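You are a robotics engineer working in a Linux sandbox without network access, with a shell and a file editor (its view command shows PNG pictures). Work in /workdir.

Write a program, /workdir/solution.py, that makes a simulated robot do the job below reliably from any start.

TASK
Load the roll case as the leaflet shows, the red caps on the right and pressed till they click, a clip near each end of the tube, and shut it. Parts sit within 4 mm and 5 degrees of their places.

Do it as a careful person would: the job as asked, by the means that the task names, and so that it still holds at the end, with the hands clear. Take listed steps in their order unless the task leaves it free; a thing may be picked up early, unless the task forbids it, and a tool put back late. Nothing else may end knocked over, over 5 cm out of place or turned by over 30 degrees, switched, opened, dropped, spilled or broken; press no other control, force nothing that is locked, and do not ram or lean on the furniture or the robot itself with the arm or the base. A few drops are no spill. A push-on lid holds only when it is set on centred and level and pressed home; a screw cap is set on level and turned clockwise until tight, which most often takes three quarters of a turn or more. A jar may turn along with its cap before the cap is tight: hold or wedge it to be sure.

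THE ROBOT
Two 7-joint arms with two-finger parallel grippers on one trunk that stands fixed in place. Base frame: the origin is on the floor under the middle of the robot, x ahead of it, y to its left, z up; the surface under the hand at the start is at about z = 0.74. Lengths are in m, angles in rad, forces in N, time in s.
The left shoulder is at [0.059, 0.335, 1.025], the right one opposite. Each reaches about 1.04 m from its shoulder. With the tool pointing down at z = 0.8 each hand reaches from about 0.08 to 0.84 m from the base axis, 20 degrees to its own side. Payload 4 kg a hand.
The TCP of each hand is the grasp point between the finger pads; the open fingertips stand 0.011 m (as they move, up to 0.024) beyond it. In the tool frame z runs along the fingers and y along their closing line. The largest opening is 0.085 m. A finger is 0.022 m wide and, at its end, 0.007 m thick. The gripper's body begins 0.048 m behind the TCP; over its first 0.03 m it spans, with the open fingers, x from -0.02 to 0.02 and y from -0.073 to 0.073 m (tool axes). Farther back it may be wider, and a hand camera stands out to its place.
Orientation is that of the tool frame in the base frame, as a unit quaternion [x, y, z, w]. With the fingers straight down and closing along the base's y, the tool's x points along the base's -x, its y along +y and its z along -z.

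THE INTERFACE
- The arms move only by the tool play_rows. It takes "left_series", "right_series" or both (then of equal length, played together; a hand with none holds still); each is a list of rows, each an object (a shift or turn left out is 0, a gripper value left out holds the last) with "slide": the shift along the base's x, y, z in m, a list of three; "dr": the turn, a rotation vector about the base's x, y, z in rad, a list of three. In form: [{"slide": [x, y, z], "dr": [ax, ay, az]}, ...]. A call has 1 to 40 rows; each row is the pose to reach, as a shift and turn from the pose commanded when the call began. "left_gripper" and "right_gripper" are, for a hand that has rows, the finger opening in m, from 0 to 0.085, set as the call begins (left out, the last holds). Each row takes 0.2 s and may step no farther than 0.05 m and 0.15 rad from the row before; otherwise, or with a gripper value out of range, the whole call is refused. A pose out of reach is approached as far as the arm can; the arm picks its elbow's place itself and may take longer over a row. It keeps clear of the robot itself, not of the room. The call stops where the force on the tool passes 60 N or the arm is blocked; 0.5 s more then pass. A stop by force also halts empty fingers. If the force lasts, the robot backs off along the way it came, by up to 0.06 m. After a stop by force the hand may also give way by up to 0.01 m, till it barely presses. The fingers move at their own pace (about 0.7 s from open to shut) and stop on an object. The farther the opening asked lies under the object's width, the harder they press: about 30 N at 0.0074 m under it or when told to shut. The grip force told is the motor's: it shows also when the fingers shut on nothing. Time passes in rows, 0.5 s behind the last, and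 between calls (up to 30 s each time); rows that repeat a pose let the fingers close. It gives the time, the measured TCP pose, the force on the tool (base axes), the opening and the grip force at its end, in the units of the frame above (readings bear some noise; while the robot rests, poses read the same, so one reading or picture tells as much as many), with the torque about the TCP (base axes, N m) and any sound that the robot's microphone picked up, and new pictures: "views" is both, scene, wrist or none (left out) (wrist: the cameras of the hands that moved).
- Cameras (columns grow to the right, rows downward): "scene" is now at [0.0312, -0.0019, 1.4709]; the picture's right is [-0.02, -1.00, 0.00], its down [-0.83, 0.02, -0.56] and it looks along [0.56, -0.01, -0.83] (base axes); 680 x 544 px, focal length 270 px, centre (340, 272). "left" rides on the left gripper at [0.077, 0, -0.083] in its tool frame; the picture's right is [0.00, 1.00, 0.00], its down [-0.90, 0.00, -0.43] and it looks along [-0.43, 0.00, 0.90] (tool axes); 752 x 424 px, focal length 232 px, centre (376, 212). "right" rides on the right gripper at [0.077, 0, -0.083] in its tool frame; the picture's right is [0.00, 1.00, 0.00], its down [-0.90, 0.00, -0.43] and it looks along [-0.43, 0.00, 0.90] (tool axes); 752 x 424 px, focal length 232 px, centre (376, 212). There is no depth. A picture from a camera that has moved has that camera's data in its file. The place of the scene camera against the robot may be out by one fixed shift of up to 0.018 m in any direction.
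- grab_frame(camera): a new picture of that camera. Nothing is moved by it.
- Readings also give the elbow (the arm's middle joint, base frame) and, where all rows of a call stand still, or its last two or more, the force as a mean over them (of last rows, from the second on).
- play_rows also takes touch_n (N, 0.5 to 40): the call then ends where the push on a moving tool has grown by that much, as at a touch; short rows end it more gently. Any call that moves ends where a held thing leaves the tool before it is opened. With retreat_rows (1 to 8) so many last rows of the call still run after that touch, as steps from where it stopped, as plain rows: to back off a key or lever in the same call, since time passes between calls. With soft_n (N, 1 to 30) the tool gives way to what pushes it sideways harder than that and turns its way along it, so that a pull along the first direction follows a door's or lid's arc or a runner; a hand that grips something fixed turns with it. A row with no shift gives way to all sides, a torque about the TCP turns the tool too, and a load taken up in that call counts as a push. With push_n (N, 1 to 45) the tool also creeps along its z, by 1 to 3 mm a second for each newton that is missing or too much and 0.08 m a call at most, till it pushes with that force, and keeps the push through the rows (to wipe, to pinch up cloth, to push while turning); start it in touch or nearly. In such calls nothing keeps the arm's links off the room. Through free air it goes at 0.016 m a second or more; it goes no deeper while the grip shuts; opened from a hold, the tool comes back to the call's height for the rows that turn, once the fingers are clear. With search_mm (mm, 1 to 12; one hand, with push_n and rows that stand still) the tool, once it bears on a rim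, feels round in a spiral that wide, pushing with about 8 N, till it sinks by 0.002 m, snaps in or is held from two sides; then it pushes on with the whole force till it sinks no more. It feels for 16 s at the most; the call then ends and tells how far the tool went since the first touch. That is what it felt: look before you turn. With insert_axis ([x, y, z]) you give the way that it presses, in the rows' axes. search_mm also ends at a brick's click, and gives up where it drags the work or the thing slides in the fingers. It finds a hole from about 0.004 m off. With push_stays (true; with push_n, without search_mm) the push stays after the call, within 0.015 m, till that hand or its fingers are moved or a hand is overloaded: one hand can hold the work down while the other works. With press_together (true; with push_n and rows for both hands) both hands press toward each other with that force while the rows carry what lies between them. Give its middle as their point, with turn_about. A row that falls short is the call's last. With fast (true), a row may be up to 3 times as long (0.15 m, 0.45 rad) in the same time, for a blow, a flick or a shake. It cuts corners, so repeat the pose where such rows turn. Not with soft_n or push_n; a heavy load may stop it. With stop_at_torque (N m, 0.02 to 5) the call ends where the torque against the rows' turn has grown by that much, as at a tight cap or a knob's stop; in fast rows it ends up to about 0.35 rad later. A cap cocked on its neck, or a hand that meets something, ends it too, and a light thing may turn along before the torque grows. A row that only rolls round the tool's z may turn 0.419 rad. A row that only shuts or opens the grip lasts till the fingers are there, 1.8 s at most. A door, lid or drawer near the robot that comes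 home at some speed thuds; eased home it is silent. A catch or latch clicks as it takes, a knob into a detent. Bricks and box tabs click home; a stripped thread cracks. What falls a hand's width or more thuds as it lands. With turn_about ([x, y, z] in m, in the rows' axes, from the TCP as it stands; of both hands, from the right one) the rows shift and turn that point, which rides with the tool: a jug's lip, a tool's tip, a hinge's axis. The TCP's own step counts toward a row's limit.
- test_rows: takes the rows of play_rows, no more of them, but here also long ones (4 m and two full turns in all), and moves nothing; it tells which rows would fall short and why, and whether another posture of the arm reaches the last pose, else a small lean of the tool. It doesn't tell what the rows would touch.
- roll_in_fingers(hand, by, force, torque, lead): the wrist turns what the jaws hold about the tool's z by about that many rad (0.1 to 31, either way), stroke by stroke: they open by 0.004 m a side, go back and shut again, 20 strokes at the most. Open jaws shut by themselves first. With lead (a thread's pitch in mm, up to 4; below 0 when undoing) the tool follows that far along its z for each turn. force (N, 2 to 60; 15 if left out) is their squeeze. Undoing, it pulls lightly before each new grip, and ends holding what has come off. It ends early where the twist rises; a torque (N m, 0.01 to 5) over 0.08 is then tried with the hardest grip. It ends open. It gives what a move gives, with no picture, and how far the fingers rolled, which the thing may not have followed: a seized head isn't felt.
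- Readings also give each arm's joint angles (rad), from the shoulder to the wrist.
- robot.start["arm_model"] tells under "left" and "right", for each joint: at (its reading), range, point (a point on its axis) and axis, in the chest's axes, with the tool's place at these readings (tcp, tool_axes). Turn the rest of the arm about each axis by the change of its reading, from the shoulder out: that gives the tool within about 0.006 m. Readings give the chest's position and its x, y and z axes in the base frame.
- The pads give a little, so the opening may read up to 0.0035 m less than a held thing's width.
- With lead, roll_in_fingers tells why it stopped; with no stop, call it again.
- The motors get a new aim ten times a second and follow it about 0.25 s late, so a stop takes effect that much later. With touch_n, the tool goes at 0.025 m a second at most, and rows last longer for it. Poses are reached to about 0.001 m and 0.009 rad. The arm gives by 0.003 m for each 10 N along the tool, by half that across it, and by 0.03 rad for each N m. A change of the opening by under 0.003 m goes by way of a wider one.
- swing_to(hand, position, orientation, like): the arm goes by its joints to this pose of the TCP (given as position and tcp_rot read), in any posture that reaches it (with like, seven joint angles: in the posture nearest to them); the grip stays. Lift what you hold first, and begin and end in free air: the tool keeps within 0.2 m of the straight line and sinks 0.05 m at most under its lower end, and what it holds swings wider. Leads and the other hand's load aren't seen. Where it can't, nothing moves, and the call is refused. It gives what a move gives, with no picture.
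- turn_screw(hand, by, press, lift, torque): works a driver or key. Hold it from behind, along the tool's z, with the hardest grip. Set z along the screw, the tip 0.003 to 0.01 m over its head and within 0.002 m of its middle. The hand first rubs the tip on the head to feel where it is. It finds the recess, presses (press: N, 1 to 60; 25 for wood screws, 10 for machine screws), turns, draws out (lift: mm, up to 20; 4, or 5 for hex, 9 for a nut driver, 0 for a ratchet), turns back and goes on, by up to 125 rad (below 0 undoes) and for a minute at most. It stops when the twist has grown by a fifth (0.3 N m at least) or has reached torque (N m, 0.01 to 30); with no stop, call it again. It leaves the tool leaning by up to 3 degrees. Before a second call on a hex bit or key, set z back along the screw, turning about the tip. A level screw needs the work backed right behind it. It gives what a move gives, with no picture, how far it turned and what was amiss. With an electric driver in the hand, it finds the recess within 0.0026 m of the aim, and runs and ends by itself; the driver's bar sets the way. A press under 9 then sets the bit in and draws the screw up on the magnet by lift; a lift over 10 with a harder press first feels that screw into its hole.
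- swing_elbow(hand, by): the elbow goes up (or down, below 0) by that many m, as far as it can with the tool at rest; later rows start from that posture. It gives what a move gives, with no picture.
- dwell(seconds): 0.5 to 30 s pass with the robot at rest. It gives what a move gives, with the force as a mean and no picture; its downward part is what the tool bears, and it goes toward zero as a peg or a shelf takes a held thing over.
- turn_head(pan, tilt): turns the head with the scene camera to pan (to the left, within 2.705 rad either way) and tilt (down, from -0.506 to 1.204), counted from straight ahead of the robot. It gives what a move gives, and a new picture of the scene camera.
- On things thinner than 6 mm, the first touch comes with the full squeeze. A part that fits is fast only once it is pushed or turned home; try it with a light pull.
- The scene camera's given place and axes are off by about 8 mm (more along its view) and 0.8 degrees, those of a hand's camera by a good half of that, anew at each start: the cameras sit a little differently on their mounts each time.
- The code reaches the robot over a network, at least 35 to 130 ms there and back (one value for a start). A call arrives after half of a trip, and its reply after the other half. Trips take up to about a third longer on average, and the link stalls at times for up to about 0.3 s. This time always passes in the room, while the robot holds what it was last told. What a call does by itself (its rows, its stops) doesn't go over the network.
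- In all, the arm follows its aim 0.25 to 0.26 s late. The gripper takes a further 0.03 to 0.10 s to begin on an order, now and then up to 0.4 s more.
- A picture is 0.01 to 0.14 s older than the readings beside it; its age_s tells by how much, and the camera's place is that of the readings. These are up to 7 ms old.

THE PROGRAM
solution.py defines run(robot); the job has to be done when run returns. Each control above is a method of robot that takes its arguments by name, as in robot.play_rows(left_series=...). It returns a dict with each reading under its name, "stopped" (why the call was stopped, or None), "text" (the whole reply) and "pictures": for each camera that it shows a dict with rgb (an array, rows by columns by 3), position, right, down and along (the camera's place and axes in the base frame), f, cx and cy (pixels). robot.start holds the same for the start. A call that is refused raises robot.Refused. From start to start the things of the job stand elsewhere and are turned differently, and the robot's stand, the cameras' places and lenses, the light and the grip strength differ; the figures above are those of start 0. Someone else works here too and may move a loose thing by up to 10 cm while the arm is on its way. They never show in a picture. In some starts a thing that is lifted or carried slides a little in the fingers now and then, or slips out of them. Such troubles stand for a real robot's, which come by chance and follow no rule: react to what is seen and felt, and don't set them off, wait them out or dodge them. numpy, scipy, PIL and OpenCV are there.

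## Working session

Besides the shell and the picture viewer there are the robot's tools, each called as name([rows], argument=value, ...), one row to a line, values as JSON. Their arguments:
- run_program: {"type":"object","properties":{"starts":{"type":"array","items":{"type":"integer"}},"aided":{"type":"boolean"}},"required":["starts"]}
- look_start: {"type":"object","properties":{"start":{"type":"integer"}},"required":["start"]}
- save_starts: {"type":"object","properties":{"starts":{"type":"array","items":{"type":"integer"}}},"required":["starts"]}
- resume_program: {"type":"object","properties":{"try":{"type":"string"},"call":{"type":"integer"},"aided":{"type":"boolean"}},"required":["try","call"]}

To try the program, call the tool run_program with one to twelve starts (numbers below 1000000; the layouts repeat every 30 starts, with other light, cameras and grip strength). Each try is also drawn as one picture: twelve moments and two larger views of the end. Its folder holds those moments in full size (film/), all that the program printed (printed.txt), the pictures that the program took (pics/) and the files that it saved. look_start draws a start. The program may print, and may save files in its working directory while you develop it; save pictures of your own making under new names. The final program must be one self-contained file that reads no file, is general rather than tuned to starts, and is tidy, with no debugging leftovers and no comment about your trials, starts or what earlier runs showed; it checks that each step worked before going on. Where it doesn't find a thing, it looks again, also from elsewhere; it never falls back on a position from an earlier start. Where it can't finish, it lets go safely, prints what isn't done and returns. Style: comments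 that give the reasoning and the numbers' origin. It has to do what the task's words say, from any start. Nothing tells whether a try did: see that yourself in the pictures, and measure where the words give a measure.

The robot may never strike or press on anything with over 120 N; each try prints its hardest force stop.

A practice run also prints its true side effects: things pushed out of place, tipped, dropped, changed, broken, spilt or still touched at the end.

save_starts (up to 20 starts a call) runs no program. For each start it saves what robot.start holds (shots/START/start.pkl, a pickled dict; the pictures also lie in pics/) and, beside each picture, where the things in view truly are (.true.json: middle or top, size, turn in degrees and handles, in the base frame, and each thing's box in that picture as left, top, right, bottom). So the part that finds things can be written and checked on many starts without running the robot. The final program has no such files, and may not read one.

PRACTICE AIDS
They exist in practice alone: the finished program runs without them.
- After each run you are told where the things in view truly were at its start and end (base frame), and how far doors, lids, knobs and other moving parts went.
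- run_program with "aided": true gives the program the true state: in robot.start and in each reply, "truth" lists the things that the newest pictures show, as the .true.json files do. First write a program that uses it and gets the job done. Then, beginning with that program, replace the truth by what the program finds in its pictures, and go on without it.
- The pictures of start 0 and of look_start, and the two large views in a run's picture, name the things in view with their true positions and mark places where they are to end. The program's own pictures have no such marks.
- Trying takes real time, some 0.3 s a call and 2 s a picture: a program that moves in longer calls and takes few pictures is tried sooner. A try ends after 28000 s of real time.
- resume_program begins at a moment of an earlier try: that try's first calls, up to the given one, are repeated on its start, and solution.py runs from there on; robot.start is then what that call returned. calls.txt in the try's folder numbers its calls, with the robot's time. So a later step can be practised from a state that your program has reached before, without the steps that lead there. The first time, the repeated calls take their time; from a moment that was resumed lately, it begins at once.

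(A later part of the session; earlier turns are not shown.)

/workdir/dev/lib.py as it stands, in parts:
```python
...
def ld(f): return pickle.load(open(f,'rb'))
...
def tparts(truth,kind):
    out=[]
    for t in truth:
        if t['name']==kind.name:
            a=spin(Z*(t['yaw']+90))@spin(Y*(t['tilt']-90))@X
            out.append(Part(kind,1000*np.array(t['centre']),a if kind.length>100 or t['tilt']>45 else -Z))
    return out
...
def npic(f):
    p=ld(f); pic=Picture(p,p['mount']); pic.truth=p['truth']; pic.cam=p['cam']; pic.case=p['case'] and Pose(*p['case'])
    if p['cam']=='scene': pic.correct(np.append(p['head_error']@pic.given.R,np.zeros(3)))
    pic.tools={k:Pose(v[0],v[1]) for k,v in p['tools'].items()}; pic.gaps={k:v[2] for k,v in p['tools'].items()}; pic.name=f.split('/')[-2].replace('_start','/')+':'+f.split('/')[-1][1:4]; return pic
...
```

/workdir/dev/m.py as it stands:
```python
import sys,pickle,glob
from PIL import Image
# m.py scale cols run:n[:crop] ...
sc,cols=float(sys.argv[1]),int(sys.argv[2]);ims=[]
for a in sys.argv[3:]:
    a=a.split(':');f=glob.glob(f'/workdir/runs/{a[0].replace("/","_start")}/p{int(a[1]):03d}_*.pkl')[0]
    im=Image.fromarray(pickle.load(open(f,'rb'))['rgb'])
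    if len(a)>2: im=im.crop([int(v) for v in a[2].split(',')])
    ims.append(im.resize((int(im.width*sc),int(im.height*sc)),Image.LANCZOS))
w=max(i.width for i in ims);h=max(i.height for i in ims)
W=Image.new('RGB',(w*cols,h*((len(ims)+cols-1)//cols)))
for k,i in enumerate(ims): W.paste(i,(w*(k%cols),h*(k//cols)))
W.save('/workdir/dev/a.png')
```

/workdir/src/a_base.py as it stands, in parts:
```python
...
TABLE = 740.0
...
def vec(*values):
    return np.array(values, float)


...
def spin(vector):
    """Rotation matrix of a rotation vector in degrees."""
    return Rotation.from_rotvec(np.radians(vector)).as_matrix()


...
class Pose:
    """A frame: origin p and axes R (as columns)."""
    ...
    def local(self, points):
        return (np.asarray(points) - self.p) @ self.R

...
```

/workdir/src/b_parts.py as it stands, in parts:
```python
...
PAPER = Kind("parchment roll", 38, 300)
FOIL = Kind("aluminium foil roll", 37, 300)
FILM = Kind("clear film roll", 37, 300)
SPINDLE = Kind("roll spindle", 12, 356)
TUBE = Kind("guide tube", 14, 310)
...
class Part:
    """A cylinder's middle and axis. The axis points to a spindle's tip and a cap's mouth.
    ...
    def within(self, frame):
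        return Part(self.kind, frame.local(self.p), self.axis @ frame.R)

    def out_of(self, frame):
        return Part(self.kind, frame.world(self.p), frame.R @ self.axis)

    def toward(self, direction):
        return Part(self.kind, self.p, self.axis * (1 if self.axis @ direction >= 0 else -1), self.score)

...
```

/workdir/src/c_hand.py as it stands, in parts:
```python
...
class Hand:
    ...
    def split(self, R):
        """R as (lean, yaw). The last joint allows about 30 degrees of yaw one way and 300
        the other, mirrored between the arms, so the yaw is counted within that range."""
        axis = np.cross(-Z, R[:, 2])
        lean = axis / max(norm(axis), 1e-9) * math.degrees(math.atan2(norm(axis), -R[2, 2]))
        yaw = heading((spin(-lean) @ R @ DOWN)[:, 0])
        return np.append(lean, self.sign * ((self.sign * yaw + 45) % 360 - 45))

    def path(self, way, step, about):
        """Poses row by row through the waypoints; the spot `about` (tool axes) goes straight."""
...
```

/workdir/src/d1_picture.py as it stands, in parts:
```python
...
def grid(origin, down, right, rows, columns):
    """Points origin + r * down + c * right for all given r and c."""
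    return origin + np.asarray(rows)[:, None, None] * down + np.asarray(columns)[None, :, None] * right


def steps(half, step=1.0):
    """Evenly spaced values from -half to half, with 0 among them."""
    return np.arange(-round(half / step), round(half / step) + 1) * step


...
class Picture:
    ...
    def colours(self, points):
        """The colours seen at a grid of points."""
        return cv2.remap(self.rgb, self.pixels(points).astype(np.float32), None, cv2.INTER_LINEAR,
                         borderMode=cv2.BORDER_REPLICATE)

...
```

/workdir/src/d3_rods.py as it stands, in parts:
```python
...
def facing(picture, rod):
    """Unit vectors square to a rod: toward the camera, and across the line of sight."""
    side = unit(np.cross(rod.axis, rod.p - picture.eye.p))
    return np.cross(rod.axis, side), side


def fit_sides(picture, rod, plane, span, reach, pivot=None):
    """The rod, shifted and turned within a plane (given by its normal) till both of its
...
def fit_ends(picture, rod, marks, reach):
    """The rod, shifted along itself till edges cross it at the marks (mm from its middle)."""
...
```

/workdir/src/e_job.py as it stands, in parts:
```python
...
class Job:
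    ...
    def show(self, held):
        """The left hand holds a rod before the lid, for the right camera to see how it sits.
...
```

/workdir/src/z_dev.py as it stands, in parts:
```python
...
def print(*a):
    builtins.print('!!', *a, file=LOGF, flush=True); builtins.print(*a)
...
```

```bash
cd /workdir; grep -nE "^!!|^STEP|SEE (held|rod)|REFUSED" runs/031_start6/log.txt | cut -c1-170; echo; grep -nE "^!!|^STEP|SEE (held|fitting)|REFUSED|test" runs/031_start87/log.txt | tail -50 | cut -c1-190
```

```text
69:STEP lay_roll parchment roll 79.0 # 74
83:SEE rod parchment roll [497.9 321.8 762. ] err [-2.1  1.8 -1. ] 3.2
104:SEE held parchment roll [-0.4  0.  10.4] [-2.8 -0.   9.2] tilt 0.2 err [ 0.2  0.2 -0.2]
133:STEP thread_spindle parchment roll 79.0 # 136
156:SEE rod roll spindle [ 521.4 -319.3  764. ] err [-1.6 -0.3  0. ] 4.4
191:SEE held roll spindle [147.4   0.   14.5] [148.9  -0.   14.1] tilt 0.5 err [ 0.2  0.3 -1.5]
225:STEP push_spindle parchment roll 79.0 # 229
247:STEP lay_roll aluminium foil roll 21.0 # 249
260:SEE rod aluminium foil roll [498.  180.3 762. ] err [-2.   0.3  0. ] 4.1
282:SEE held aluminium foil roll [-0.1  0.  18.8] [-2.1 -0.  16.4] tilt 0.0 err [-0.2  0.3 -1.9]
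306:STEP thread_spindle aluminium foil roll 21.0 # 306
329:SEE rod roll spindle [ 512.1 -366.4  764. ] err [-0.9 -0.4  0. ] 3.8
364:!! the roll spindle is not seen in the left hand
365:STEP withdraw left # 366
373:STEP withdraw right # 373
386:STEP thread_spindle aluminium foil roll 21.0 # 384
409:SEE rod roll spindle [ 502.9 -413.2  764. ] err [-1.1 -0.2  0. ] 4.1
442:SEE held roll spindle [147.9   0.   14.8] [149.4  -0.   15.1] tilt 0.9 err [ 0.5  0.3 -1.3]
467:REFUSED play_rows row 1 steps farther than a row can; nothing moved
468:!! row 1 steps farther than a row can; nothing moved
469:STEP withdraw left # 466
479:STEP withdraw right # 475
491:STEP thread_spindle aluminium foil roll 21.0 # 484
540:!! no roll spindle is in sight
541:STEP withdraw left # 538
543:STEP withdraw right # 539
545:!! Not done: thread its spindle; push it home; lay the clear film roll in; thread its spindle; push it home; cap the spindle of the parchment roll; cap the spindle of

985:SEE fitting guide clip [320.5 193.2 750.9] [0. 1. 0.] err [-0.5  0.2  0.9] 1.2
999:!! out of the left hand's reach
1000:STEP withdraw left # 992
1009:STEP fit_clip -1 # 1000
1026:SEE held guide tube [-1.4  0.  14.5] [-1.5  0.  15. ] tilt 0.6 err [-2.  -0.2 -0. ]
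1053:SEE fitting guide clip [318.8 193.4 751.6] [0. 1. 0.] err [-1.2  0.4  1.6] 1.19
1068:!! out of the left hand's reach
1069:STEP withdraw left # 1059
1080:!! out of the left hand's reach
1081:STEP withdraw left # 1069
1083:STEP withdraw right # 1070
1097:STEP fit_tube # 1082
1119:STEP fit_clip -1 # 1105
1143:SEE held guide tube [-0.3 -0.  14.8] [-1.   0.  15.6] tilt 0.3 err [-0.3  0.1  0.7]
1171:SEE fitting guide clip [316.5 192.2 751. ] [0. 1. 0.] err [-1.5  0.2  1. ] 1.2
1186:!! out of the left hand's reach
1187:STEP withdraw left # 1172
1196:STEP fit_clip -1 # 1180
1213:SEE held guide tube [-1.   0.  15.6] [-0.9  0.  14.7] tilt 0.8 err [-1.4  0.3 -0.7]
1241:SEE fitting guide clip [316.7 193.4 750.3] [0. 1. 0.] err [-1.3 -0.6  0.3] 1.19
1255:!! out of the left hand's reach
1256:STEP withdraw left # 1239
1267:STEP fit_clip -1 # 1249
1284:SEE held guide tube [-0.9  0.  14.7] [-1.6  0.  15.3] tilt 0.4 err [-1.7 -0.5  0.2]
1311:SEE fitting guide clip [316.6 193.1 751. ] [0. 1. 0.] err [-1.4  0.1  1. ] 1.2
1325:!! out of the left hand's reach
1326:STEP withdraw left # 1307
1335:!! out of the left hand's reach
1336:STEP withdraw left # 1315
1338:STEP withdraw right # 1316
1353:STEP fit_tube # 1329
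1376:STEP fit_clip -1 # 1353
1400:SEE held guide tube [-0.2 -0.  14.6] [-1.3 -0.  14.4] tilt 0.4 err [-0.5  0.1  0.1]
1428:SEE fitting guide clip [315.3 192.9 751.3] [0. 1. 0.] err [-0.7 -0.1  1.3] 1.17
1443:!! out of the left hand's reach
1444:STEP withdraw left # 1420
1455:STEP fit_clip -1 # 1430
1472:SEE held guide tube [-1.3 -0.  14.4] [-0.8 -0.  14.8] tilt 0.4 err [-0.8 -0.1 -0.1]
1500:SEE fitting guide clip [312.6 192.7 751.7] [0. 1. 0.] err [-1.4 -0.3  1.7] 1.2
1515:!! out of the left hand's reach
1516:STEP withdraw left # 1490
1527:STEP fit_clip -1 # 1500
1545:SEE held guide tube [-0.8 -0.  14.8] [-1.8 -0.  15.8] tilt 0.4 err [-1.1 -0.6  1. ]
1572:SEE fitting guide clip [312.1 191.4 751.3] [0. 1. 0.] err [-0.9  0.4  1.3] 1.2
1586:!! out of the left hand's reach
1587:STEP withdraw left # 1559
1598:!! out of the left hand's reach
1599:STEP withdraw left # 1569
1601:STEP withdraw right # 1570
1614:!! Not done: put the clips on the tube and lay it in; set the clips' places; shut the lid
```

```bash
cd /workdir; sed -n 975,1008p runs/031_start87/log.txt | cut -c1-200; grep "SEE case" runs/031_start87/log.txt | cut -c1-120; echo; sed -n 455,468p runs/031_start6/log.txt | cut -c1-260
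```

```text
l #968  1230.3 [ 368.  452. 1000.] F[1.1, -0.4, -0.8] g85.2 q[-1.4, 0.6, -1.6, 1.9, 0.6, 1.4, 2.5] s49
l #969  1231.5 [342. 343. 947.] F[0.0, -0.7, -0.1] g85.2 q[-1.2, 0.5, -1.6, 2.1, 0.6, 1.1, 2.2] s36
l #970  1232.7 [334. 308. 840.] F[1.0, -0.5, -0.8] g85.2 q[-0.7, 0.6, -1.1, 2.3, 0.8, 0.7, 1.8] s34
  pic 95 left fittingnear
l #972  1233.8 [334. 308. 930.] F[-0.1, 0.3, -0.6] g85.2 q[-1.1, 0.5, -1.5, 2.2, 0.6, 1.0, 2.1] s32
l #974 swing_elbow 1235.4 [334. 308. 931.] F[0.7, -0.6, 0.4] g85.2 q[-1.0, 0.7, -1.7, 2.2, 0.7, 1.2, 1.8] s49
l #975  1237.2 [344. 240. 891.] F[0.4, 0.1, 0.3] g85.2 q[-0.6, 0.5, -1.2, 2.2, 0.6, 0.9, 1.1] s32
l #976 swing_elbow 1238.6 [343. 241. 890.] F[0.4, -0.1, 0.6] g85.2 q[-0.7, 0.7, -1.5, 2.2, 0.8, 1.1, 0.8] s46
l #977  1239.4 [344. 240. 850.] F[0.5, -1.0, 0.1] g85.2 q[-0.6, 0.7, -1.3, 2.2, 0.9, 0.9, 0.8] s46
  pic 96 left fittingnear
SEE fitting guide clip [320.5 193.2 750.9] [0. 1. 0.] err [-0.5  0.2  0.9] 1.2
l #980  1241.3 [321. 194. 858.] F[-0.4, -0.1, -0.2] g85.2 q[-0.4, 0.6, -1.2, 2.2, 0.8, 0.8, 0.2] s36
l #981  1242.4 [320. 194. 797.] F[-0.3, 0.4, 0.9] g32.8 q[-0.2, 0.7, -1.0, 2.3, 1.0, 0.7, 0.0] s34
l #982  1243.4 [321. 193. 797.] F[0.1, 0.4, -0.2] g32.8 q[-0.2, 0.7, -1.0, 2.3, 1.0, 0.7, 0.0] s34
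  pic 97 left confirm
l #984  1245.3 [321. 193. 767.] F[0.7, 0.4, -0.3] g32.8 q[-0.1, 0.8, -0.9, 2.3, 1.2, 0.6, -0.1] s33
l #985  1246.6 [320. 193. 767.] F[1.0, 0.2, 0.1] g21.3 q[-0.1, 0.8, -0.9, 2.3, 1.2, 0.6, -0.1] s34
l #986  1248.4 [319. 193. 856.] F[-0.2, 0.2, 0.4] g21.3 q[-0.4, 0.6, -1.2, 2.2, 0.8, 0.8, 0.2] s36 HOLD ide clip [ 0.2  0.2 16.1] t90
l #987  1249.8 [336. 273. 958.] F[-0.2, 0.2, -1.0] g21.3 q[-1.0, 0.5, -1.6, 2.1, 0.6, 1.2, 0.6] s40 HOLD ide clip [-0.7 -0.3 16.8] t90
l #988  1250.8 [351. 356. 986.] F[0.4, 0.1, -0.4] g21.3 q[-1.2, 0.6, -1.7, 2.0, 0.6, 1.3, 0.8] s49 HOLD ide clip [ 0.1 -0.  16.3] t90
l #989  1251.8 [ 367.  437. 1013.] F[0.0, -1.1, -0.7] g21.3 q[-1.4, 0.7, -1.8, 1.9, 0.7, 1.5, 1.0] s58 HOLD ide clip [-0.1 -0.  16.2] t90
l #990  1253.2 [ 399.  599. 1070.] F[0.2, -0.4, -1.6] g21.3 q[-1.4, 0.8, -1.7, 1.4, 0.9, 1.8, 1.5] s69 HOLD ide clip [ 0.6  0.1 16.8] t90
r #991  1254.6 [ 514. -183.  941.] F[-0.6, 0.2, -0.6] g13.6 q[-0.3, 0.7, -1.0, 1.5, 0.6, 1.3, -2.3] s37 HOLD ide tube [ 0.6  0.2 15.2] t89
r #992  1255.4 [ 509. -147.  940.] F[0.9, -0.5, -0.4] g13.6 q[-0.2, 0.7, -1.0, 1.5, 0.6, 1.3, -2.3] s37 HOLD ide tube [ 0.8 -0.3 15.2] t89
!! out of the left hand's reach
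STEP withdraw left # 992
l #993  1258.4 [320. 193. 893.] F[-0.9, 1.0, 0.6] g21.3 q[-0.5, 0.5, -1.3, 2.2, 0.7, 0.9, 0.3] s35
l #994  1264.4 [320. 193. 767.] F[0.0, -0.3, 0.9] g21.3 q[-0.1, 0.8, -0.8, 2.3, 1.2, 0.6, -0.1] s32 stopped in row 3 (left hand): the force on the tool changed by as much as was asked; the commanded p
l #995  1265.9 [320. 193. 767.] F[0.3, 0.6, 0.3] g29.9 q[-0.1, 0.8, -0.8, 2.3, 1.2, 0.6, -0.1] s32
l #996  1267.0 [320. 193. 817.] F[-0.1, 0.6, 0.3] g29.9 q[-0.2, 0.7, -1.0, 2.3, 0.9, 0.7, 0.1] s34
l #997  1268.6 [336. 273. 957.] F[0.4, -0.8, -0.5] g29.9 q[-1.0, 0.5, -1.6, 2.1, 0.6, 1.1, 0.7] s39
l #998  1269.6 [353. 355. 986.] F[0.3, 0.6, 0.1] g29.9 q[-1.2, 0.6, -1.7, 2.0, 0.6, 1.3, 0.9] s47
l #999  1270.6 [ 368.  437. 1012.] F[0.4, 0.0, -0.3] g29.9 q[-1.4, 0.7, -1.8, 1.9, 0.7, 1.5, 1.1] s55
l #1000  1272.0 [ 400.  600. 1069.] F[0.5, -0.2, 0.3] g29.9 q[-1.4, 0.8, -1.7, 1.4, 0.8, 1.8, 1.5] s67
SEE case [521.6  36.5 740. ] 9.21 ([0.522, 0.037, 0.774], 10.0) [-2.3  3.1 -5.3  0.4  0.6  0.3] [ 2.2  1.3 -6.7 -0.2  0.

SEE fitcase 0 [0. 0.] 0.0 0.724
SEE fitcase 112 [-0.3  0.2] 0.0 0.725
l #456  571.5 [585. 449. 839.] F[-0.1, 0.3, -1.0] g11.2 q[-0.8, 0.8, -0.9, 1.8, 1.0, 0.8, 1.0] s39 HOLD  spindle [148.9   0.4  16.8] t95
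r #457  572.9 [ 411. -511. 1006.] F[-0.5, -1.1, -0.1] g46.0 q[-1.4, 0.7, -1.6, 1.7, 0.8, 1.4, 2.3] s52
r #458  574.1 [ 434. -407.  965.] F[0.9, 0.8, -0.1] g46.0 q[-1.2, 0.6, -1.4, 1.9, 0.7, 1.1, 1.8] s42
r #459  575.3 [ 456. -303.  924.] F[-0.8, 0.8, -0.8] g46.0 q[-0.7, 0.4, -1.1, 2.0, 0.6, 0.8, 1.3] s26
r #460 swing_elbow 576.8 [ 456. -303.  924.] F[-0.1, -0.2, 0.1] g46.0 q[-0.9, 0.7, -1.5, 2.0, 1.0, 1.0, 1.0] s47
r #461  578.2 [ 478. -199.  883.] F[-1.6, 1.1, 0.6] g46.0 q[-0.2, 0.5, -0.8, 2.1, 0.9, 0.6, 0.5] s21
r #462 swing_elbow 580.1 [ 478. -199.  884.] F[0.3, 1.5, 1.5] g46.0 q[-0.5, 0.8, -1.3, 2.1, 1.2, 1.0, 0.2] s47
r #463  581.2 [ 493. -130.  855.] F[-0.2, 0.3, -0.1] g46.0 q[-0.1, 0.7, -0.9, 2.0, 1.3, 0.7, -0.2] s32
r #464 swing_elbow 582.6 [ 494. -130.  855.] F[0.4, -0.6, -0.1] g46.0 q[-0.2, 0.8, -1.2, 2.0, 1.4, 1.0, -0.2] s46
r #465  583.6 [ 514. -131.  809.] F[0.1, 0.7, 0.0] g46.0 q[-0.2, 0.9, -1.1, 2.0, 1.6, 0.9, -0.3] s48
REFUSED play_rows row 1 steps farther than a row can; nothing moved
!! row 1 steps farther than a row can; nothing moved
```

```bash
cd /workdir; grep "SEE case" runs/031_start6/log.txt | cut -c1-100; sed -n 350,386p runs/031_start6/log.txt | cut -c1-250 | sed -E "s/ q\[[^]]*\]//"; ls runs/031_start6 | grep -v pkl; sed -n 463,467p runs/031_start6/calls.txt | cut -c1-400
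```

```text
SEE case [533.6 -44.8 740. ] -3.87 ([0.534, -0.045, 0.774], -4.0) [ 0.4 -3.7 -1.4  0.4  0.5 -0.1] [ 
l #352  448.5 [460. 116. 920.] F[0.0, -1.1, -1.3] g11.4 s41 HOLD  spindle [148.8   0.3  27.8] t95
l #353  449.7 [498. 244. 925.] F[2.3, -0.4, -0.4] g11.4 s41 HOLD  spindle [148.6   0.3  36.6] t98
l #354  450.7 [569. 238. 925.] F[1.2, 0.4, 0.1] g11.4 s44 HOLD  spindle [147.8  -0.4  36.7] t98
r #356  452.2 [ 404. -433. 1060.] F[0.4, -0.2, 0.5] g84.7 s49
r #357  453.2 [ 407. -348. 1055.] F[-0.3, -0.1, -0.5] g84.7 s35
r #358  454.0 [ 408. -306. 1052.] F[-0.4, 0.6, -0.4] g84.7 s26
r #359 swing_elbow 455.4 [ 409. -306. 1053.] F[0.1, -0.1, 0.8] g84.7 s45
r #360  456.3 [ 409. -264. 1050.] F[0.3, -0.7, 1.2] g84.7 s34
r #361  457.0 [ 410. -222. 1048.] F[-0.3, 0.2, 1.0] g84.7 s21
r #362 swing_elbow 458.7 [ 411. -221. 1048.] F[-0.9, 0.0, 0.9] g84.7 s48
r #363  459.8 [ 415. -138. 1043.] F[-0.2, 0.7, -0.6] g84.7 s25
r #364 swing_elbow 461.4 [ 415. -139. 1043.] F[0.4, 0.7, 0.4] g84.7 s48
r #365  462.8 [463. -56. 999.] F[0.0, 0.2, -0.4] g84.7 s45
  pic 42 right heldrod
!! the roll spindle is not seen in the left hand
STEP withdraw left # 366
l #367  465.4 [438.  30. 896.] F[18.6, 46.3, -20.6] g11.4 s43 left hand out of reach, approached as far as the arm can: row 9 (row 9: the arm would meet the other arm; short by 0.014 m and 0.0 rad)
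l #368  466.4 [439.  36. 895.] F[3.8, 5.3, -0.7] g11.4 s43 left hand out of reach, approached as far as the arm can: row 1 (row 1: the arm would meet the other arm; short by 0.036 m and 0.0 rad) stopped in row 1 
l #369  467.3 [439.  36. 895.] F[3.3, 6.7, -1.5] g20.6 s43 heard: thud
l #370  469.1 [424. 207. 974.] F[-0.5, 0.0, 0.7] g20.6 s39
l #371  470.2 [ 416.  338. 1006.] F[0.6, -0.1, 0.1] g20.6 s39
l #372  471.4 [ 406.  468. 1038.] F[0.1, -0.6, 0.3] g20.6 s45
l #373  472.6 [ 398.  598. 1071.] F[-0.3, -0.3, 0.0] g20.6 s54
STEP withdraw right # 373
r #374  473.4 [ 446. -108.  991.] F[-0.1, -0.2, -0.2] g84.7 s44
r #375  474.6 [ 436. -192. 1002.] F[0.4, -0.5, 0.1] g84.7 s48
r #376  475.6 [ 425. -275. 1012.] F[1.2, -0.8, -0.1] g84.7 s63
r #377  476.4 [ 420. -316. 1018.] F[-0.3, -0.6, 0.0] g84.7 s73
r #378 swing_elbow 478.1 [ 421. -316. 1018.] F[-0.3, -0.3, 0.2] g84.7 s47
r #379  478.8 [ 415. -358. 1023.] F[0.0, 1.6, 0.2] g84.7 s57
r #380  479.8 [ 407. -441. 1035.] F[1.1, -0.4, -0.5] g84.7 s70
r #381 swing_elbow 481.2 [ 407. -441. 1035.] F[-0.2, 1.1, 0.5] g84.7 s47
r #382  482.4 [ 392. -568. 1050.] F[-0.1, 0.3, -0.2] g84.7 s59
r #383  483.4 [ 382. -651. 1060.] F[0.4, 0.0, -0.3] g84.7 s67
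  pic 43 scene followcase
SEE fitcase 0 [0. 0.] 0.0 0.726
STEP thread_spindle aluminium foil roll 21.0 # 384
calls.txt
film
film.png
log.txt
pics
printed.txt
solution.py
463 581.2 s play_rows
464 582.6 s swing_elbow
465 583.6 s play_rows
466 587.6 s play_rows
467 589.1 s play_rows
```

```bash
cd /workdir; grep -E "HOLD +spindle" runs/031_start6/log.txt | sed -E "s/ q\[[^]]*\]//; s/F\[[^]]*\]//" | cut -c1-110 | awk 'NR>22' | head -50; for d in runs/0[23]*_start*; do echo -n "$d: "; grep -oE "HOLD +spindle \[[^]]*\] t[0-9]+" $d/log.txt | grep -oE "t[0-9]+$" | sort | uniq -c | tr '\n' ' ' | tr -s ' '; echo; done | grep " t"
```

```text
l #425  534.1 [ 346. -327.  895.]  g11.2 s43 HOLD  spindle [148.5  -0.2  16.4] t83
l #426  535.9 [ 328. -290.  895.]  g11.2 s44 HOLD  spindle [149.1  -0.4  16.5] t88
l #427  537.8 [ 377. -116.  903.]  g11.2 s41 HOLD  spindle [149.    0.3  15.7] t91
l #428  539.3 [430.  44. 913.]  g11.2 s38 HOLD  spindle [149.6  -0.1  16.1] t91
l #429  540.5 [471. 164. 920.]  g11.2 s39 HOLD  spindle [149.1   0.5  16. ] t90
l #430  541.4 [498. 243. 924.]  g11.2 s40 HOLD  spindle [149.    0.   15.7] t90
l #431  542.4 [567. 239. 924.]  g11.2 s43 HOLD  spindle [148.9  -0.1  16.1] t91
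l #453  565.5 [565. 409. 904.]  g11.2 s40 HOLD  spindle [149.2   0.4  16.5] t94
l #454  566.4 [565. 450. 897.]  g11.2 s40 HOLD  spindle [148.9   0.1  16.5] t95
l #456  571.5 [585. 449. 839.]  g11.2 s39 HOLD  spindle [148.9   0.4  16.8] t95
runs/024_start38:  9 t90 
runs/024_start39:  3 t90 6 t91 
runs/024_start41:  9 t90 
runs/024_start42:  9 t90 
runs/024_start43:  2 t90 7 t91 
runs/024_start44:  9 t90 
runs/024_start45:  2 t90 7 t91 
runs/026_start2:  23 t90 3 t91 2 t94 10 t95 
runs/031_start6:  1 t83 2 t86 1 t88 11 t90 6 t91 2 t94 7 t95 2 t98 
runs/031_start68:  1 t81 1 t84 2 t86 2 t88 13 t90 5 t91 1 t92 6 t93 1 t94 12 t95 2 t96 
runs/031_start74:  1 t86 1 t88 15 t90 2 t91 2 t92 3 t93 2 t94 12 t95 4 t96 
runs/031_start87:  23 t90 4 t91 3 t93 2 t94 7 t95 2 t96 grep: runs/020_start0/log.txt: No such file or directory
grep: runs/020_start1/log.txt: No such file or directory
grep: runs/020_start2/log.txt: No such file or directory
grep: runs/020_start3/log.txt: No such file or directory
grep: runs/021_start0/log.txt: No such file or directory
grep: runs/021_start2/log.txt: No such file or directory
grep: runs/021_start3/log.txt: No such file or directory
grep: runs/022_start2/log.txt: No such file or directory
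grep: runs/022_start3/log.txt: No such file or directory
grep: runs/023_start2/log.txt: No such file or directory
grep: runs/023_start3/log.txt: No such file or directory
grep: runs/023_start4/log.txt: No such file or directory
grep: runs/023_start5/log.txt: No such file or directory
grep: runs/023_start6/log.txt: No such file or directory
grep: runs/023_start7/log.txt: No such file or directory
```

```bash
cd /workdir; sed -n 338,352p runs/031_start6/log.txt | sed -E "s/ q\[[^]]*\]//; s/F\[[^]]*\]//" | cut -c1-110; grep -h "SEE held" runs/0[23]*/log.txt 2>/dev/null | cut -c1-120 | awk '{print}' | sed -E 's/SEE held //' | tail -42
```

```text
l #340  431.7 [ 368. -329.  809.]  g25.5 s39
l #341  433.5 [ 368. -328.  807.]  g25.5 s39
l #342  434.4 [ 369. -328.  807.]  g25.5 s39
l #343  435.4 [ 369. -328.  809.]  g25.5 s39
l #344  436.3 [ 369. -328.  808.]  g25.5 s39
  pic 41 left confirm
l #346  438.2 [ 367. -334.  779.]  g25.5 s38
l #347  439.2 [ 367. -334.  779.]  g11.4 s37
l #348  440.5 [ 369. -329.  898.]  g11.4 s40 HOLD  spindle [149.9   0.6  15.4] t90
l #349  442.3 [ 354. -298.  898.]  g11.4 s42 HOLD  spindle [149.3  -0.4  15.8] t86
l #350  444.0 [ 340. -268.  897.]  g11.4 s46 HOLD  spindle [149.5  -0.2  16. ] t90
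l #351  446.4 [408. -54. 909.]  g11.4 s42 HOLD  spindle [149.4   0.2  18.6] t91
l #352  448.5 [460. 116. 920.]  g11.4 s41 HOLD  spindle [148.8   0.3  27.8] t95
l #353  449.7 [498. 244. 925.]  g11.4 s41 HOLD  spindle [148.6   0.3  36.6] t98
l #354  450.7 [569. 238. 925.]  g11.4 s44 HOLD  spindle [147.8  -0.4  36.7] t98
guide tube [ 0.3 -0.  13.4] [ 0.7 -0.  14.5] tilt 0.1 err [ 0.1 -0.  -0.2]
guide tube [ 0.7 -0.  14.5] [ 0.1 -0.  14.7] tilt 0.5 err [-0.5 -0.3  0.7]
guide tube [ 0.1 -0.  14.7] [-0.1 -0.  14.4] tilt 0.3 err [-0.3 -0.1 -0.3]
parchment roll [-0.4  0.  10.4] [-2.8 -0.   9.2] tilt 0.2 err [ 0.2  0.2 -0.2]
roll spindle [147.4   0.   14.5] [148.9  -0.   14.1] tilt 0.5 err [ 0.2  0.3 -1.5]
aluminium foil roll [-0.1  0.  18.8] [-2.1 -0.  16.4] tilt 0.0 err [-0.2  0.3 -1.9]
roll spindle [147.9   0.   14.8] [149.4  -0.   15.1] tilt 0.9 err [ 0.5  0.3 -1.3]
parchment roll [1.  0.  9.7] [-1.  -0.   8.1] tilt 0.2 err [-0.6  0.6 -0.3]
roll spindle [147.2   0.   16.7] [149.5   0.   24.5] tilt 3.7 err [-0.9  0.1 -1.5]
aluminium foil roll [ 2.2  0.  12. ] [ 0.5 -0.   9.3] tilt 0.4 err [ 0.4 -0.6 -2.2]
roll spindle [146.3   0.   16.1] [149.1  -0.   12.8] tilt 0.1 err [-0.8 -0.2 -3.8]
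clear film roll [ 1.5 -0.  11.4] [-1.   0.  10.1] tilt 0.3 err [-0.7  0.3 -0.6]
roll spindle [149.3   0.   13.4] [151.9   0.   15.3] tilt -0.9 err [-1.1  0.   2.1]
guide tube [ 0.8 -0.  14.8] [-0.4  0.  16.8] tilt 0.9 err [-1.4 -0.3  0.1]
guide tube [-0.4  0.  16.8] [-0.   0.  17.7] tilt 1.5 err [-1.2  0.5  1.5]
guide tube [-0.   0.  17.7] [ 1.9  0.  16.9] tilt 2.3 err [ 0.6 -0.4 -0.4]
guide tube [ 1.9  0.  16.9] [-0.7  0.  26.1] tilt 1.9 err [-2.  -0.4  8.9]
parchment roll [-0.7  0.   9.4] [-1.6 -0.   8.7] tilt -0.1 err [-0.5 -0.2  0.5]
roll spindle [150.5   0.   15.9] [150.4  -0.   35.2] tilt 6.9 err [ 0.2 -0.3  0.8]
aluminium foil roll [ 0.4  0.  13.1] [ 2.   0.  14.3] tilt -1.0 err [0.7 0.2 1.8]
roll spindle [148.3  -0.   14.6] [152.9  -0.   16.5] tilt -0.3 err [ 1.  -0.   0.7]
clear film roll [ 0.9 -0.  12.1] [-0.7 -0.  11.8] tilt -0.3 err [-0.5 -0.5 -0.2]
roll spindle [146.6  -0.   13.6] [150.8  -0.   15.2] tilt -0.0 err [1.3 0.1 0.8]
guide tube [-1.9 -0.  16.2] [-2.9 -0.  18.1] tilt 0.7 err [-0.7  0.1  1.9]
guide tube [-2.9 -0.  18.1] [ 1.5 -0.  15.3] tilt -4.1 err [ 3.8  0.2 -1.3]
guide tube [ 1.5 -0.  15.3] [-2.5 -0.  17.9] tilt -1.0 err [0.2 0.1 1.3]
guide tube [-2.5 -0.  17.9] [-2.8 -0.  16.9] tilt -1.2 err [-0.2  0.4  0.6]
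parchment roll [-1.3 -0.  11.9] [-3.9 -0.   9.6] tilt -0.1 err [-1.3 -0.2 -1.3]
roll spindle [147.9   0.   14.9] [151.1   0.   15.1] tilt 0.2 err [-0.1  0.5 -1. ]
aluminium foil roll [-0.1  0.  11. ] [-1.8  0.  10.7] tilt -0.3 err [ 1.3  0.3 -0.5]
roll spindle [148.4   0.   15.1] [151.5   0.   15. ] tilt 0.1 err [-0.2  0.1 -1. ]
clear film roll [-0.5  0.  10.7] [-1.6  0.   9.8] tilt -0.1 err [ 0.6 -0.3 -0. ]
roll spindle [147.7   0.   15.1] [152.6   0.   15.1] tilt -0.0 err [ 1.1  0.4 -0.7]
guide tube [-0.  -0.  14.8] [-0.1  0.  15.7] tilt 0.8 err [-0.8 -0.2  1.1]
guide tube [-0.1  0.  15.7] [-1.4  0.  14.5] tilt 0.8 err [-1.6 -0.4 -0.1]
guide tube [-1.4  0.  14.5] [-1.5  0.  15. ] tilt 0.6 err [-2.  -0.2 -0. ]
guide tube [-0.3 -0.  14.8] [-1.   0.  15.6] tilt 0.3 err [-0.3  0.1  0.7]
guide tube [-1.   0.  15.6] [-0.9  0.  14.7] tilt 0.8 err [-1.4  0.3 -0.7]
guide tube [-0.9  0.  14.7] [-1.6  0.  15.3] tilt 0.4 err [-1.7 -0.5  0.2]
guide tube [-0.2 -0.  14.6] [-1.3 -0.  14.4] tilt 0.4 err [-0.5  0.1  0.1]
guide tube [-1.3 -0.  14.4] [-0.8 -0.  14.8] tilt 0.4 err [-0.8 -0.1 -0.1]
guide tube [-0.8 -0.  14.8] [-1.8 -0.  15.8] tilt 0.4 err [-1.1 -0.6  1. ]
```

```bash
cd /workdir; python dev/m.py 1 1 031/6:42; cat dev/lib.py | head -50
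```

```text
import pickle,glob,sys,os,time
for f in ('a_base','b_parts','d1_picture','d2_case','d3_rods','d4_fittings','d5_sight'):
    if os.path.exists(f'/workdir/src/{f}.py'): exec(compile(open(f'/workdir/src/{f}.py').read(),f,'exec'))
from PIL import Image
Z6=np.zeros(6)
def ld(f): return pickle.load(open(f,'rb'))
def files(run,tag): return sorted(glob.glob(f'/workdir/runs/{run}/p*_{tag}.pkl'))
def tcase(truth):
    t=[t for t in truth if t['name']=='roll case'][0]
    return Pose(vec(1000*t['centre'][0],1000*t['centre'][1],TABLE),spin(Z*(t['yaw']+90)))
def tparts(truth,kind):
    out=[]
    for t in truth:
        if t['name']==kind.name:
            a=spin(Z*(t['yaw']+90))@spin(Y*(t['tilt']-90))@X
            out.append(Part(kind,1000*np.array(t['centre']),a if kind.length>100 or t['tilt']>45 else -Z))
    return out
def shot0(s):
    import json
    p=ld(f'/workdir/shots/{s}/start.pkl')['pictures']['scene']; T={}
    for c in ('scene','left','right'):
        for t in json.load(open(f'/workdir/shots/{s}/pics/000_{c}.true.json'))['things']: T[(t['name'],tuple(t['centre']))]=t
    p['truth']=list(T.values()); return p
def show(ims,cols=1,sc=1,out='/workdir/dev/a.png'):
    ims=[np.clip(i,0,255).astype(np.uint8) for i in ims]
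    ims=[cv2.resize(i if i.ndim==3 else np.dstack([i]*3),None,fx=sc,fy=sc,interpolation=cv2.INTER_CUBIC) for i in ims]
    w=max(i.shape[1] for i in ims)+2;h=max(i.shape[0] for i in ims)+2
    W=Image.new('RGB',(w*cols,h*((len(ims)+cols-1)//cols)))
    for k,i in enumerate(ims): W.paste(Image.fromarray(i),(w*(k%cols),h*(k//cols)))
    W.save(out)
np.set_printoptions(precision=2,suppress=True,linewidth=170)
_M={}
def mounts(run):
    if run not in _M:
        t=tcase(ld(files(run,'scene_survey')[0])['truth']); views=[]
        for side in ('right','left'):
            v=[]
            for f in files(run,side+'_cal'):
                pic=Picture(ld(f),Z6)
                try: L=find_letters(pic,find_print(pic,t,30,4))
                except Trouble: continue
                if len(L)>=5: v.append((pic,L))
            views.append(v)
        c,m,e=adjust(t,views); _M[run]={'right':m[0],'left':m[1],'case':c,'scene':Z6}
    return _M[run]
def pic_of(f):
    p=ld(f); run=f.split('/')[-2]; pic=Picture(p,mounts(run)[p['cam']]); pic.truth=p['truth']; pic.cam=p['cam']
    pic.tools={k:Pose(v[0],v[1]) for k,v in p['tools'].items()}; pic.gaps={k:v[2] for k,v in p['tools'].items()}; pic.name=run[-1]+':'+f.split('/')[-1][1:4]; return pic
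RUNS=['021_start0','020_start1']+[f'023_start{k}' for k in range(2,8)]
def npic(f):
```

View /workdir/dev/a.png

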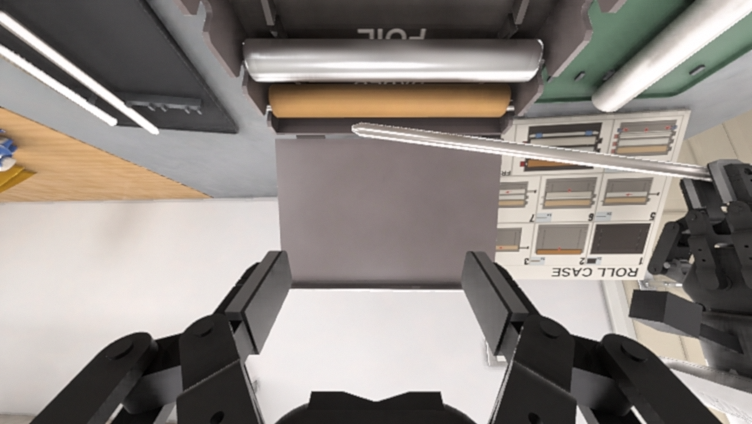

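```bash
cd /workdir; grep -nE "heldrod|SEE (held|laid|clips)|^!!|^AT|STEP (fit|place|centre|shut)" runs/031_start68/log.txt | tail -42 | cut -c1-150
```

```text
734:SEE laid parchment roll [79.2  2.1 37. ] err [-0.2 -0.2  1. ] 3.4
748:SEE laid parchment roll [79.4  1.3 37. ] err [-0.  -0.9  1. ] 3.6
752:SEE laid aluminium foil roll [21.8  0.2 37. ] err [ 0.4 -0.5  1. ] 4.0
756:SEE laid clear film roll [-35.7   2.1  37. ] err [ 0.8 -1.2  0. ] 5.4
769:SEE laid clear film roll [-36.7   0.6  37. ] err [ 0.4 -0.6  0. ] 5.7
777:STEP fit_tube # 772
799:STEP fit_clip -1 # 795
820:  pic 88 left heldrod
821:SEE held guide tube [ 0.8 -0.  14.8] [-0.4  0.  16.8] tilt 0.9 err [-1.4 -0.3  0.1]
832:SEE clips [] true []
888:  pic 93 left heldrod
889:SEE held guide tube [-0.4  0.  16.8] [-0.   0.  17.7] tilt 1.5 err [-1.2  0.5  1.5]
899:SEE clips [114.] true [113.1]
900:STEP fit_clip 1 # 896
919:  pic 94 left heldrod
920:SEE held guide tube [-0.   0.  17.7] [ 1.9  0.  16.9] tilt 2.3 err [ 0.6 -0.4 -0.4]
930:SEE clips [-107.8] true [-115.9]
990:  pic 99 left heldrod
991:!! the guide tube is not seen in the right hand
1003:STEP fit_clip 1 # 999
1019:  pic 100 left heldrod
1020:SEE held guide tube [ 1.9  0.  16.9] [-0.7  0.  26.1] tilt 1.9 err [-2.  -0.4  8.9]
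1030:SEE clips [-115.8  116.2] true [-114.1]
1044:STEP place_clips # 1036
1051:SEE laid guide tube [-88.5  -7.1  51.5] err [  1.2 -10.1 -11.5] 3.0
1052:SEE clips [-105.   133.2] true [-105.4]
1069:SEE laid guide tube [-88.2  -1.1  51.5] err [ 0.7 -0.1 -0.5] 4.3
1070:SEE clips [-113.5  106.5] true [-115.4, 108.6]
1086:SEE laid guide tube [-89.2   4.5  51.5] err [-0.1  4.5 -0.5] 4.0
1087:SEE clips [-117.8  110.5] true [-120.0, 113.2]
1106:SEE laid guide tube [-88.4   4.1  51.5] err [ 0.7  4.1 -0.5] 4.3
1107:SEE clips [-118.   109.5] true [-119.6, 111.4]
1111:SEE laid guide tube [-88.6   6.7  51.5] err [ 0.5  6.7 -0.5] 2.8
1112:SEE clips [-121.   106.5] true [-122.2, 108.9]
1119:STEP shut_lid # 1104
1141:AT parchment roll [[79.9, 4.4, 36.0]]
1142:AT aluminium foil roll [[21.3, 0.7, 37.0]]
1143:AT clear film roll [[-37.1, 1.2, 37.0]]
1144:AT roll spindle [[79.6, 1.2, 44.0], [21.3, 0.7, 44.0], [-36.9, 0.2, 44.0]]
1145:AT spindle cap [[-36.8, -172.8, 44.0], [22.5, -172.1, 44.0], [80.7, -171.5, 44.0]]
1146:AT guide tube [[-89.1, 0.0, 52.0]]
1147:AT guide clip [[-88.3, -115.5, 51.0], [-89.9, 115.5, 51.0]]
```

```bash
cd /workdir; python dev/m.py 1 2 031/68:94:100,0,752,260 031/68:99:100,0,752,260 031/68:100:100,0,752,260 031/68:101:50,0,702,260; sed -n 735,748p runs/031_start68/log.txt | sed -E "s/ q\[[^]]*\]//" | cut -c1-140
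```

```text
r #732  944.4 [700. -68. 882.] F[0.6, -1.1, 0.4] g28.1 s41
r #733  946.2 [677. -68. 851.] F[-0.9, 0.5, -1.3] g28.1 s28
r #734 swing_elbow 947.7 [677. -69. 851.] F[0.6, -0.2, 0.1] g28.1 s46
r #735  948.5 [674. -69. 847.] F[-0.3, 0.4, -0.3] g28.1 s45
r #736  949.3 [686. -71. 817.] F[0.2, 0.8, -0.2] g28.1 s45
r #737  950.6 [690. -72. 809.] F[-0.4, -0.5, 0.6] g28.4 s46 stopped in row 1 (right hand): the force on the tool changed by as much as was a
r #738  951.6 [689. -74. 809.] F[-0.1, 0.7, 2.5] g28.4 s45
r #739  952.4 [673. -72. 844.] F[0.1, -0.5, -1.8] g27.9 s45
r #740  953.4 [677. -71. 931.] F[-0.1, 0.0, -0.5] g84.9 s48
r #742  955.2 [696. -68. 930.] F[0.1, 0.4, -0.4] g84.9 s55
r #743  957.0 [718. -65. 929.] F[-0.4, -0.1, -0.5] g84.9 s65
r #744  958.0 [721. -67. 913.] F[-0.3, -0.7, 1.4] g85.0 s67
  pic 79 right laid
SEE laid parchment roll [79.4  1.3 37. ] err [-0.  -0.9  1. ] 3.6
```

View /workdir/dev/a.png

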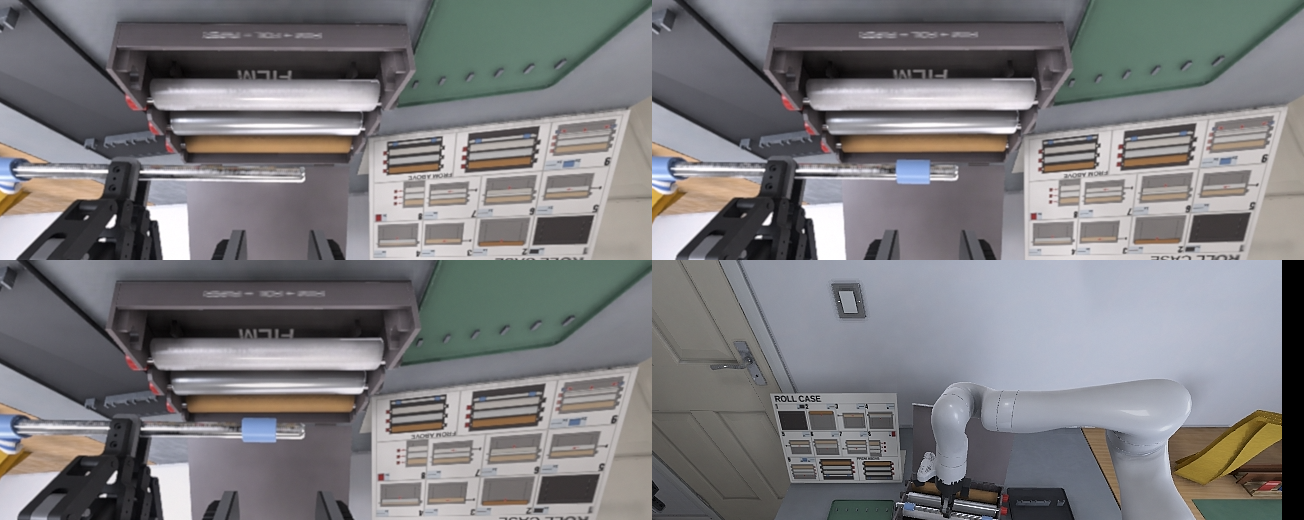

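```bash
cd /workdir; sed -n 50,70p dev/lib.py; ls runs/0*/p*_heldrod.pkl | wc -l; ls runs/0*/p*_heldrod.pkl | cut -d/ -f2 | uniq -c | tr '\n' ' ' | tr -s ' '; nproc; sed -n 1104,1118p runs/031_start68/log.txt | sed -E "s/ q\[[^]]*\]//" | cut -c1-110 | grep -v "^r"; python - <<'P'
import sys; sys.path.insert(0,'/workdir/dev')
from lib import *
for f in sorted(glob.glob('/workdir/runs/031_start68/p*.pkl'))[70:]:
    p=ld(f); C=Pose(*p['case'])
    r=tparts(p['truth'],PAPER); c=[t for t in p['truth'] if t['name']=='roll case']
    if r: print(f.split('/')[-1][1:-4], C.local(r[0].p)[1].round(1), c and C.local(1000*np.array(c[0]['centre']))[:2].round(1), end=' | ')
P
```

```text
def npic(f):
    p=ld(f); pic=Picture(p,p['mount']); pic.truth=p['truth']; pic.cam=p['cam']; pic.case=p['case'] and Pose(*p['case'])
    if p['cam']=='scene': pic.correct(np.append(p['head_error']@pic.given.R,np.zeros(3)))
    pic.tools={k:Pose(v[0],v[1]) for k,v in p['tools'].items()}; pic.gaps={k:v[2] for k,v in p['tools'].items()}; pic.name=f.split('/')[-2].replace('_start','/')+':'+f.split('/')[-1][1:4]; return pic
def pn(run,n): return npic(glob.glob(f'/workdir/runs/{run.replace("/","_start")}/p{n:03d}_*.pkl')[0])
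65
 6 026_start2 3 027_start2 9 028_start2 6 030_start2 5 031_start6 11 031_start68 10 031_start74 15 031_start87 2
  pic 105 right laid
SEE laid guide tube [-88.4   4.1  51.5] err [ 0.7  4.1 -0.5] 4.3
SEE clips [-118.   109.5] true [-119.6, 111.4]
  pic 106 right laid
SEE laid guide tube [-88.6   6.7  51.5] err [ 0.5  6.7 -0.5] 2.8
SEE clips [-121.   106.5] true [-122.2, 108.9]
  pic 107 scene followcase
SEE fitcase 0 [0. 0.] 0.0 0.646
071_scene_followcase 1.2 [-0.   0.1] | 072_scene_fitting 1.2 [-0.   0.1] | 073_right_fittingnear 1.2 [-0.   0.1] | 074_right_fittingnear 1.2 [-0.   0.1] | 075_right_confirm 1.2 [-0.   0.1] | 076_scene_checkcase 1.2 [-0.   0.1] | 077_scene_followcase 2.2 [-0.   0.1] | 078_right_laid 2.2 [-0.   0.1] | 079_right_laid 2.2 [-0.   0.1] | 080_right_laid 2.2 [-0.   0.1] | 081_right_laid 2.2 [-0.   0.1] | 082_right_laid 3.2 [-0.   0.1] | 083_scene_followcase 3.2 [-0.   0.1] | 084_scene_rod 3.2 [-0.   0.1] | 085_right_rodamong 3.2 [-0.   0.1] | 086_right_rodamong 3.2 [-0.   0.1] | 087_right_confirm 3.2 [-0.   0.1] | 088_left_heldrod 3.2 [-0.   0.1] | 089_scene_fitting 3.2 [-0.   0.1] | 090_left_fittingnear 3.2 [-0.   0.1] | 091_left_fittingnear 3.2 [-0.   0.1] | 092_left_confirm 3.2 [-0.   0.1] | 093_left_heldrod 3.2 [-0.   0.1] | 094_left_heldrod 3.2 [-0.   0.1] | 095_scene_fitting 3.2 [-0.   0.1] | 096_left_fittingnear 3.2 [-0.   0.1] | 097_left_fittingnear 3.2 [-0.   0.1] | 098_left_confirm 3.2 [-0.   0.1] | 099_left_heldrod 3.2 [-0.   0.1] | 100_left_heldrod 3.2 [-0.   0.1] | 101_scene_checkcase 3.2 [-0.   0.1] | 102_right_laid 3.2 [-0.   0.1] | 103_right_laid 4.4 [-0.   0.1] | 104_right_laid 4.4 [-0.   0.1] | 105_right_laid 4.4 [-0.   0.1] | 106_right_laid 4.4 [-0.   0.1] | 107_scene_followcase 4.4 [-0.   0.1] | 108_scene_checkcase 4.4 [-0.   0.1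] | 
```

```bash
cd /workdir; cat > dev/held2.py <<'P'
import sys; sys.path.insert(0,'/workdir/dev')
from lib import *
def cases():
    for f in sorted(glob.glob('/workdir/runs/0*/p*_heldrod.pkl')):
        pic=npic(f); side='left' if pic.cam=='right' else 'right'; tool=pic.tools[side]; sign=1 if side=='left' else -1
        c=[q for k in ((TUBE,) if side=='right' else (PAPER,FOIL,FILM,SPINDLE)) for q in tparts(pic.truth,k) if q.p[2]>TABLE+110]
        if not c: continue
        t=c[0]; k=t.kind
        held=Part(k,vec(149 if k is SPINDLE else 0,0,11 if k.width>20 else 15),X)
        yield pic,tool,sign,held,t
def old(picture,tool,sign,held):
    kind=held.kind; part=held.out_of(tool).toward(-Y*sign); grip=(tool.p-part.p)@part.axis
    part=fit_sides(picture,part,tool.R[:,1],(max(kind.length/2-170,30),kind.length/2-12),(kind.length/2-grip)/10,grip)
    return part,fit_ends(picture,part,(kind.length/2,),15)
def new(picture,tool,sign,held):
    kind=held.kind; part=held.out_of(tool).toward(-Y*sign); grip=(tool.p-part.p)@part.axis
    pivot=part.p+part.axis*grip; span=(max(kind.length/2-170,30),kind.length/2-12)
    fits=[]
    for a in steps(15,1.5):
        axis=spin(tool.R[:,1]*a)@part.axis
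        try: q=fit_sides(picture,Part(kind,pivot-axis*grip,axis),tool.R[:,1],span,6,grip)
        except Trouble: continue
        q.score*=fit_ends(picture,q,(kind.length/2,),15).score**.25 if len(sys.argv)>1 else 1
        fits.append(q)
    part=max(fits,key=lambda q:q.score)
    return part,fit_ends(picture,part,(kind.length/2,),15)
if __name__=='__main__':
  for pic,tool,sign,held,t in cases():
    s=f"{pic.name:12s} {t.kind.name[-7:]} true {tool.local(t.p)[[0,2]].round(1)}"; bad=False
    for fn in (old,new):
        t0=time.time(); a,b=fn(pic,tool,sign,held); e=((b.p-t.p)@tool.R)[[0,2]]
        s+=f" | e{e.round(1)} tilt {math.degrees(b.within(tool).toward(X).axis[2]):.1f} {a.score:.1f} {b.score:.1f}"; bad|=abs(e).max()>2.4 or a.score<3 or b.score<2
    if bad: print(s)
P
python dev/held2.py
```

```text
031/6:042    spindle true [148.   36.5] | e[-3.4 -5.8] tilt 7.4 1.6 2.3 | e[0.2 1.1] tilt 8.5 5.2 5.2
031/74:092   de tube true [-2.3 16.6] | e[ 3.7 -1.6] tilt -4.2 3.7 1.9 | e[ 3.7 -1.8] tilt -4.3 3.8 1.9
```

```bash
cd /workdir; python - <<'P'
import sys; sys.path.insert(0,'/workdir/dev')
from held2 import *
E=[];ims=[]
for pic,tool,sign,held,t in cases():
    t0=time.time(); a,b=new(pic,tool,sign,held); e=((b.p-t.p)@tool.R)[[0,2]]; E.append([*e,a.score,b.score,time.time()-t0])
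    if pic.name.startswith(('031/68:09','031/68:1','031/74:09')): print(pic.name,e.round(1),round(math.degrees(b.within(tool).toward(X).axis[2]),1),round(a.score,1),round(b.score,1))
    if pic.name in('031/74:092','031/68:099','031/68:100'):
        fr,sd=facing(pic,b); ims.append(pic.colours(grid(b.p,sd,b.axis,steps(25,.25),np.arange(-20,190,.25))))
        for r in (100-28,100+28): ims[-1][r,::8]=(255,0,0)
        ims[-1][::4,700]=(255,0,0)
E=np.array(E); print(E.mean(0),E.std(0),E.min(0),E.max(0)); show(ims)
P
```

```text
031/68:093 [-1.4  1.5] 1.5 3.5 4.8
031/68:094 [0.5 0.1] 2.3 4.0 3.6
031/68:099 [0.5 0.6] 1.5 3.6 4.4
031/68:100 [ 1.  -0.5] 1.4 3.5 4.4
031/74:092 [ 3.7 -1.8] -4.3 3.8 1.9
031/74:093 [0.3 1.1] -0.8 4.8 5.4
031/74:098 [-0.1  1.1] -1.2 3.6 4.8
[-0.07 -0.04  4.39  4.2   0.14] [0.79 0.89 0.62 0.7  0.01] [-1.4  -2.35  3.18  1.88  0.1 ] [3.7  1.83 5.36 5.91 0.16]
```

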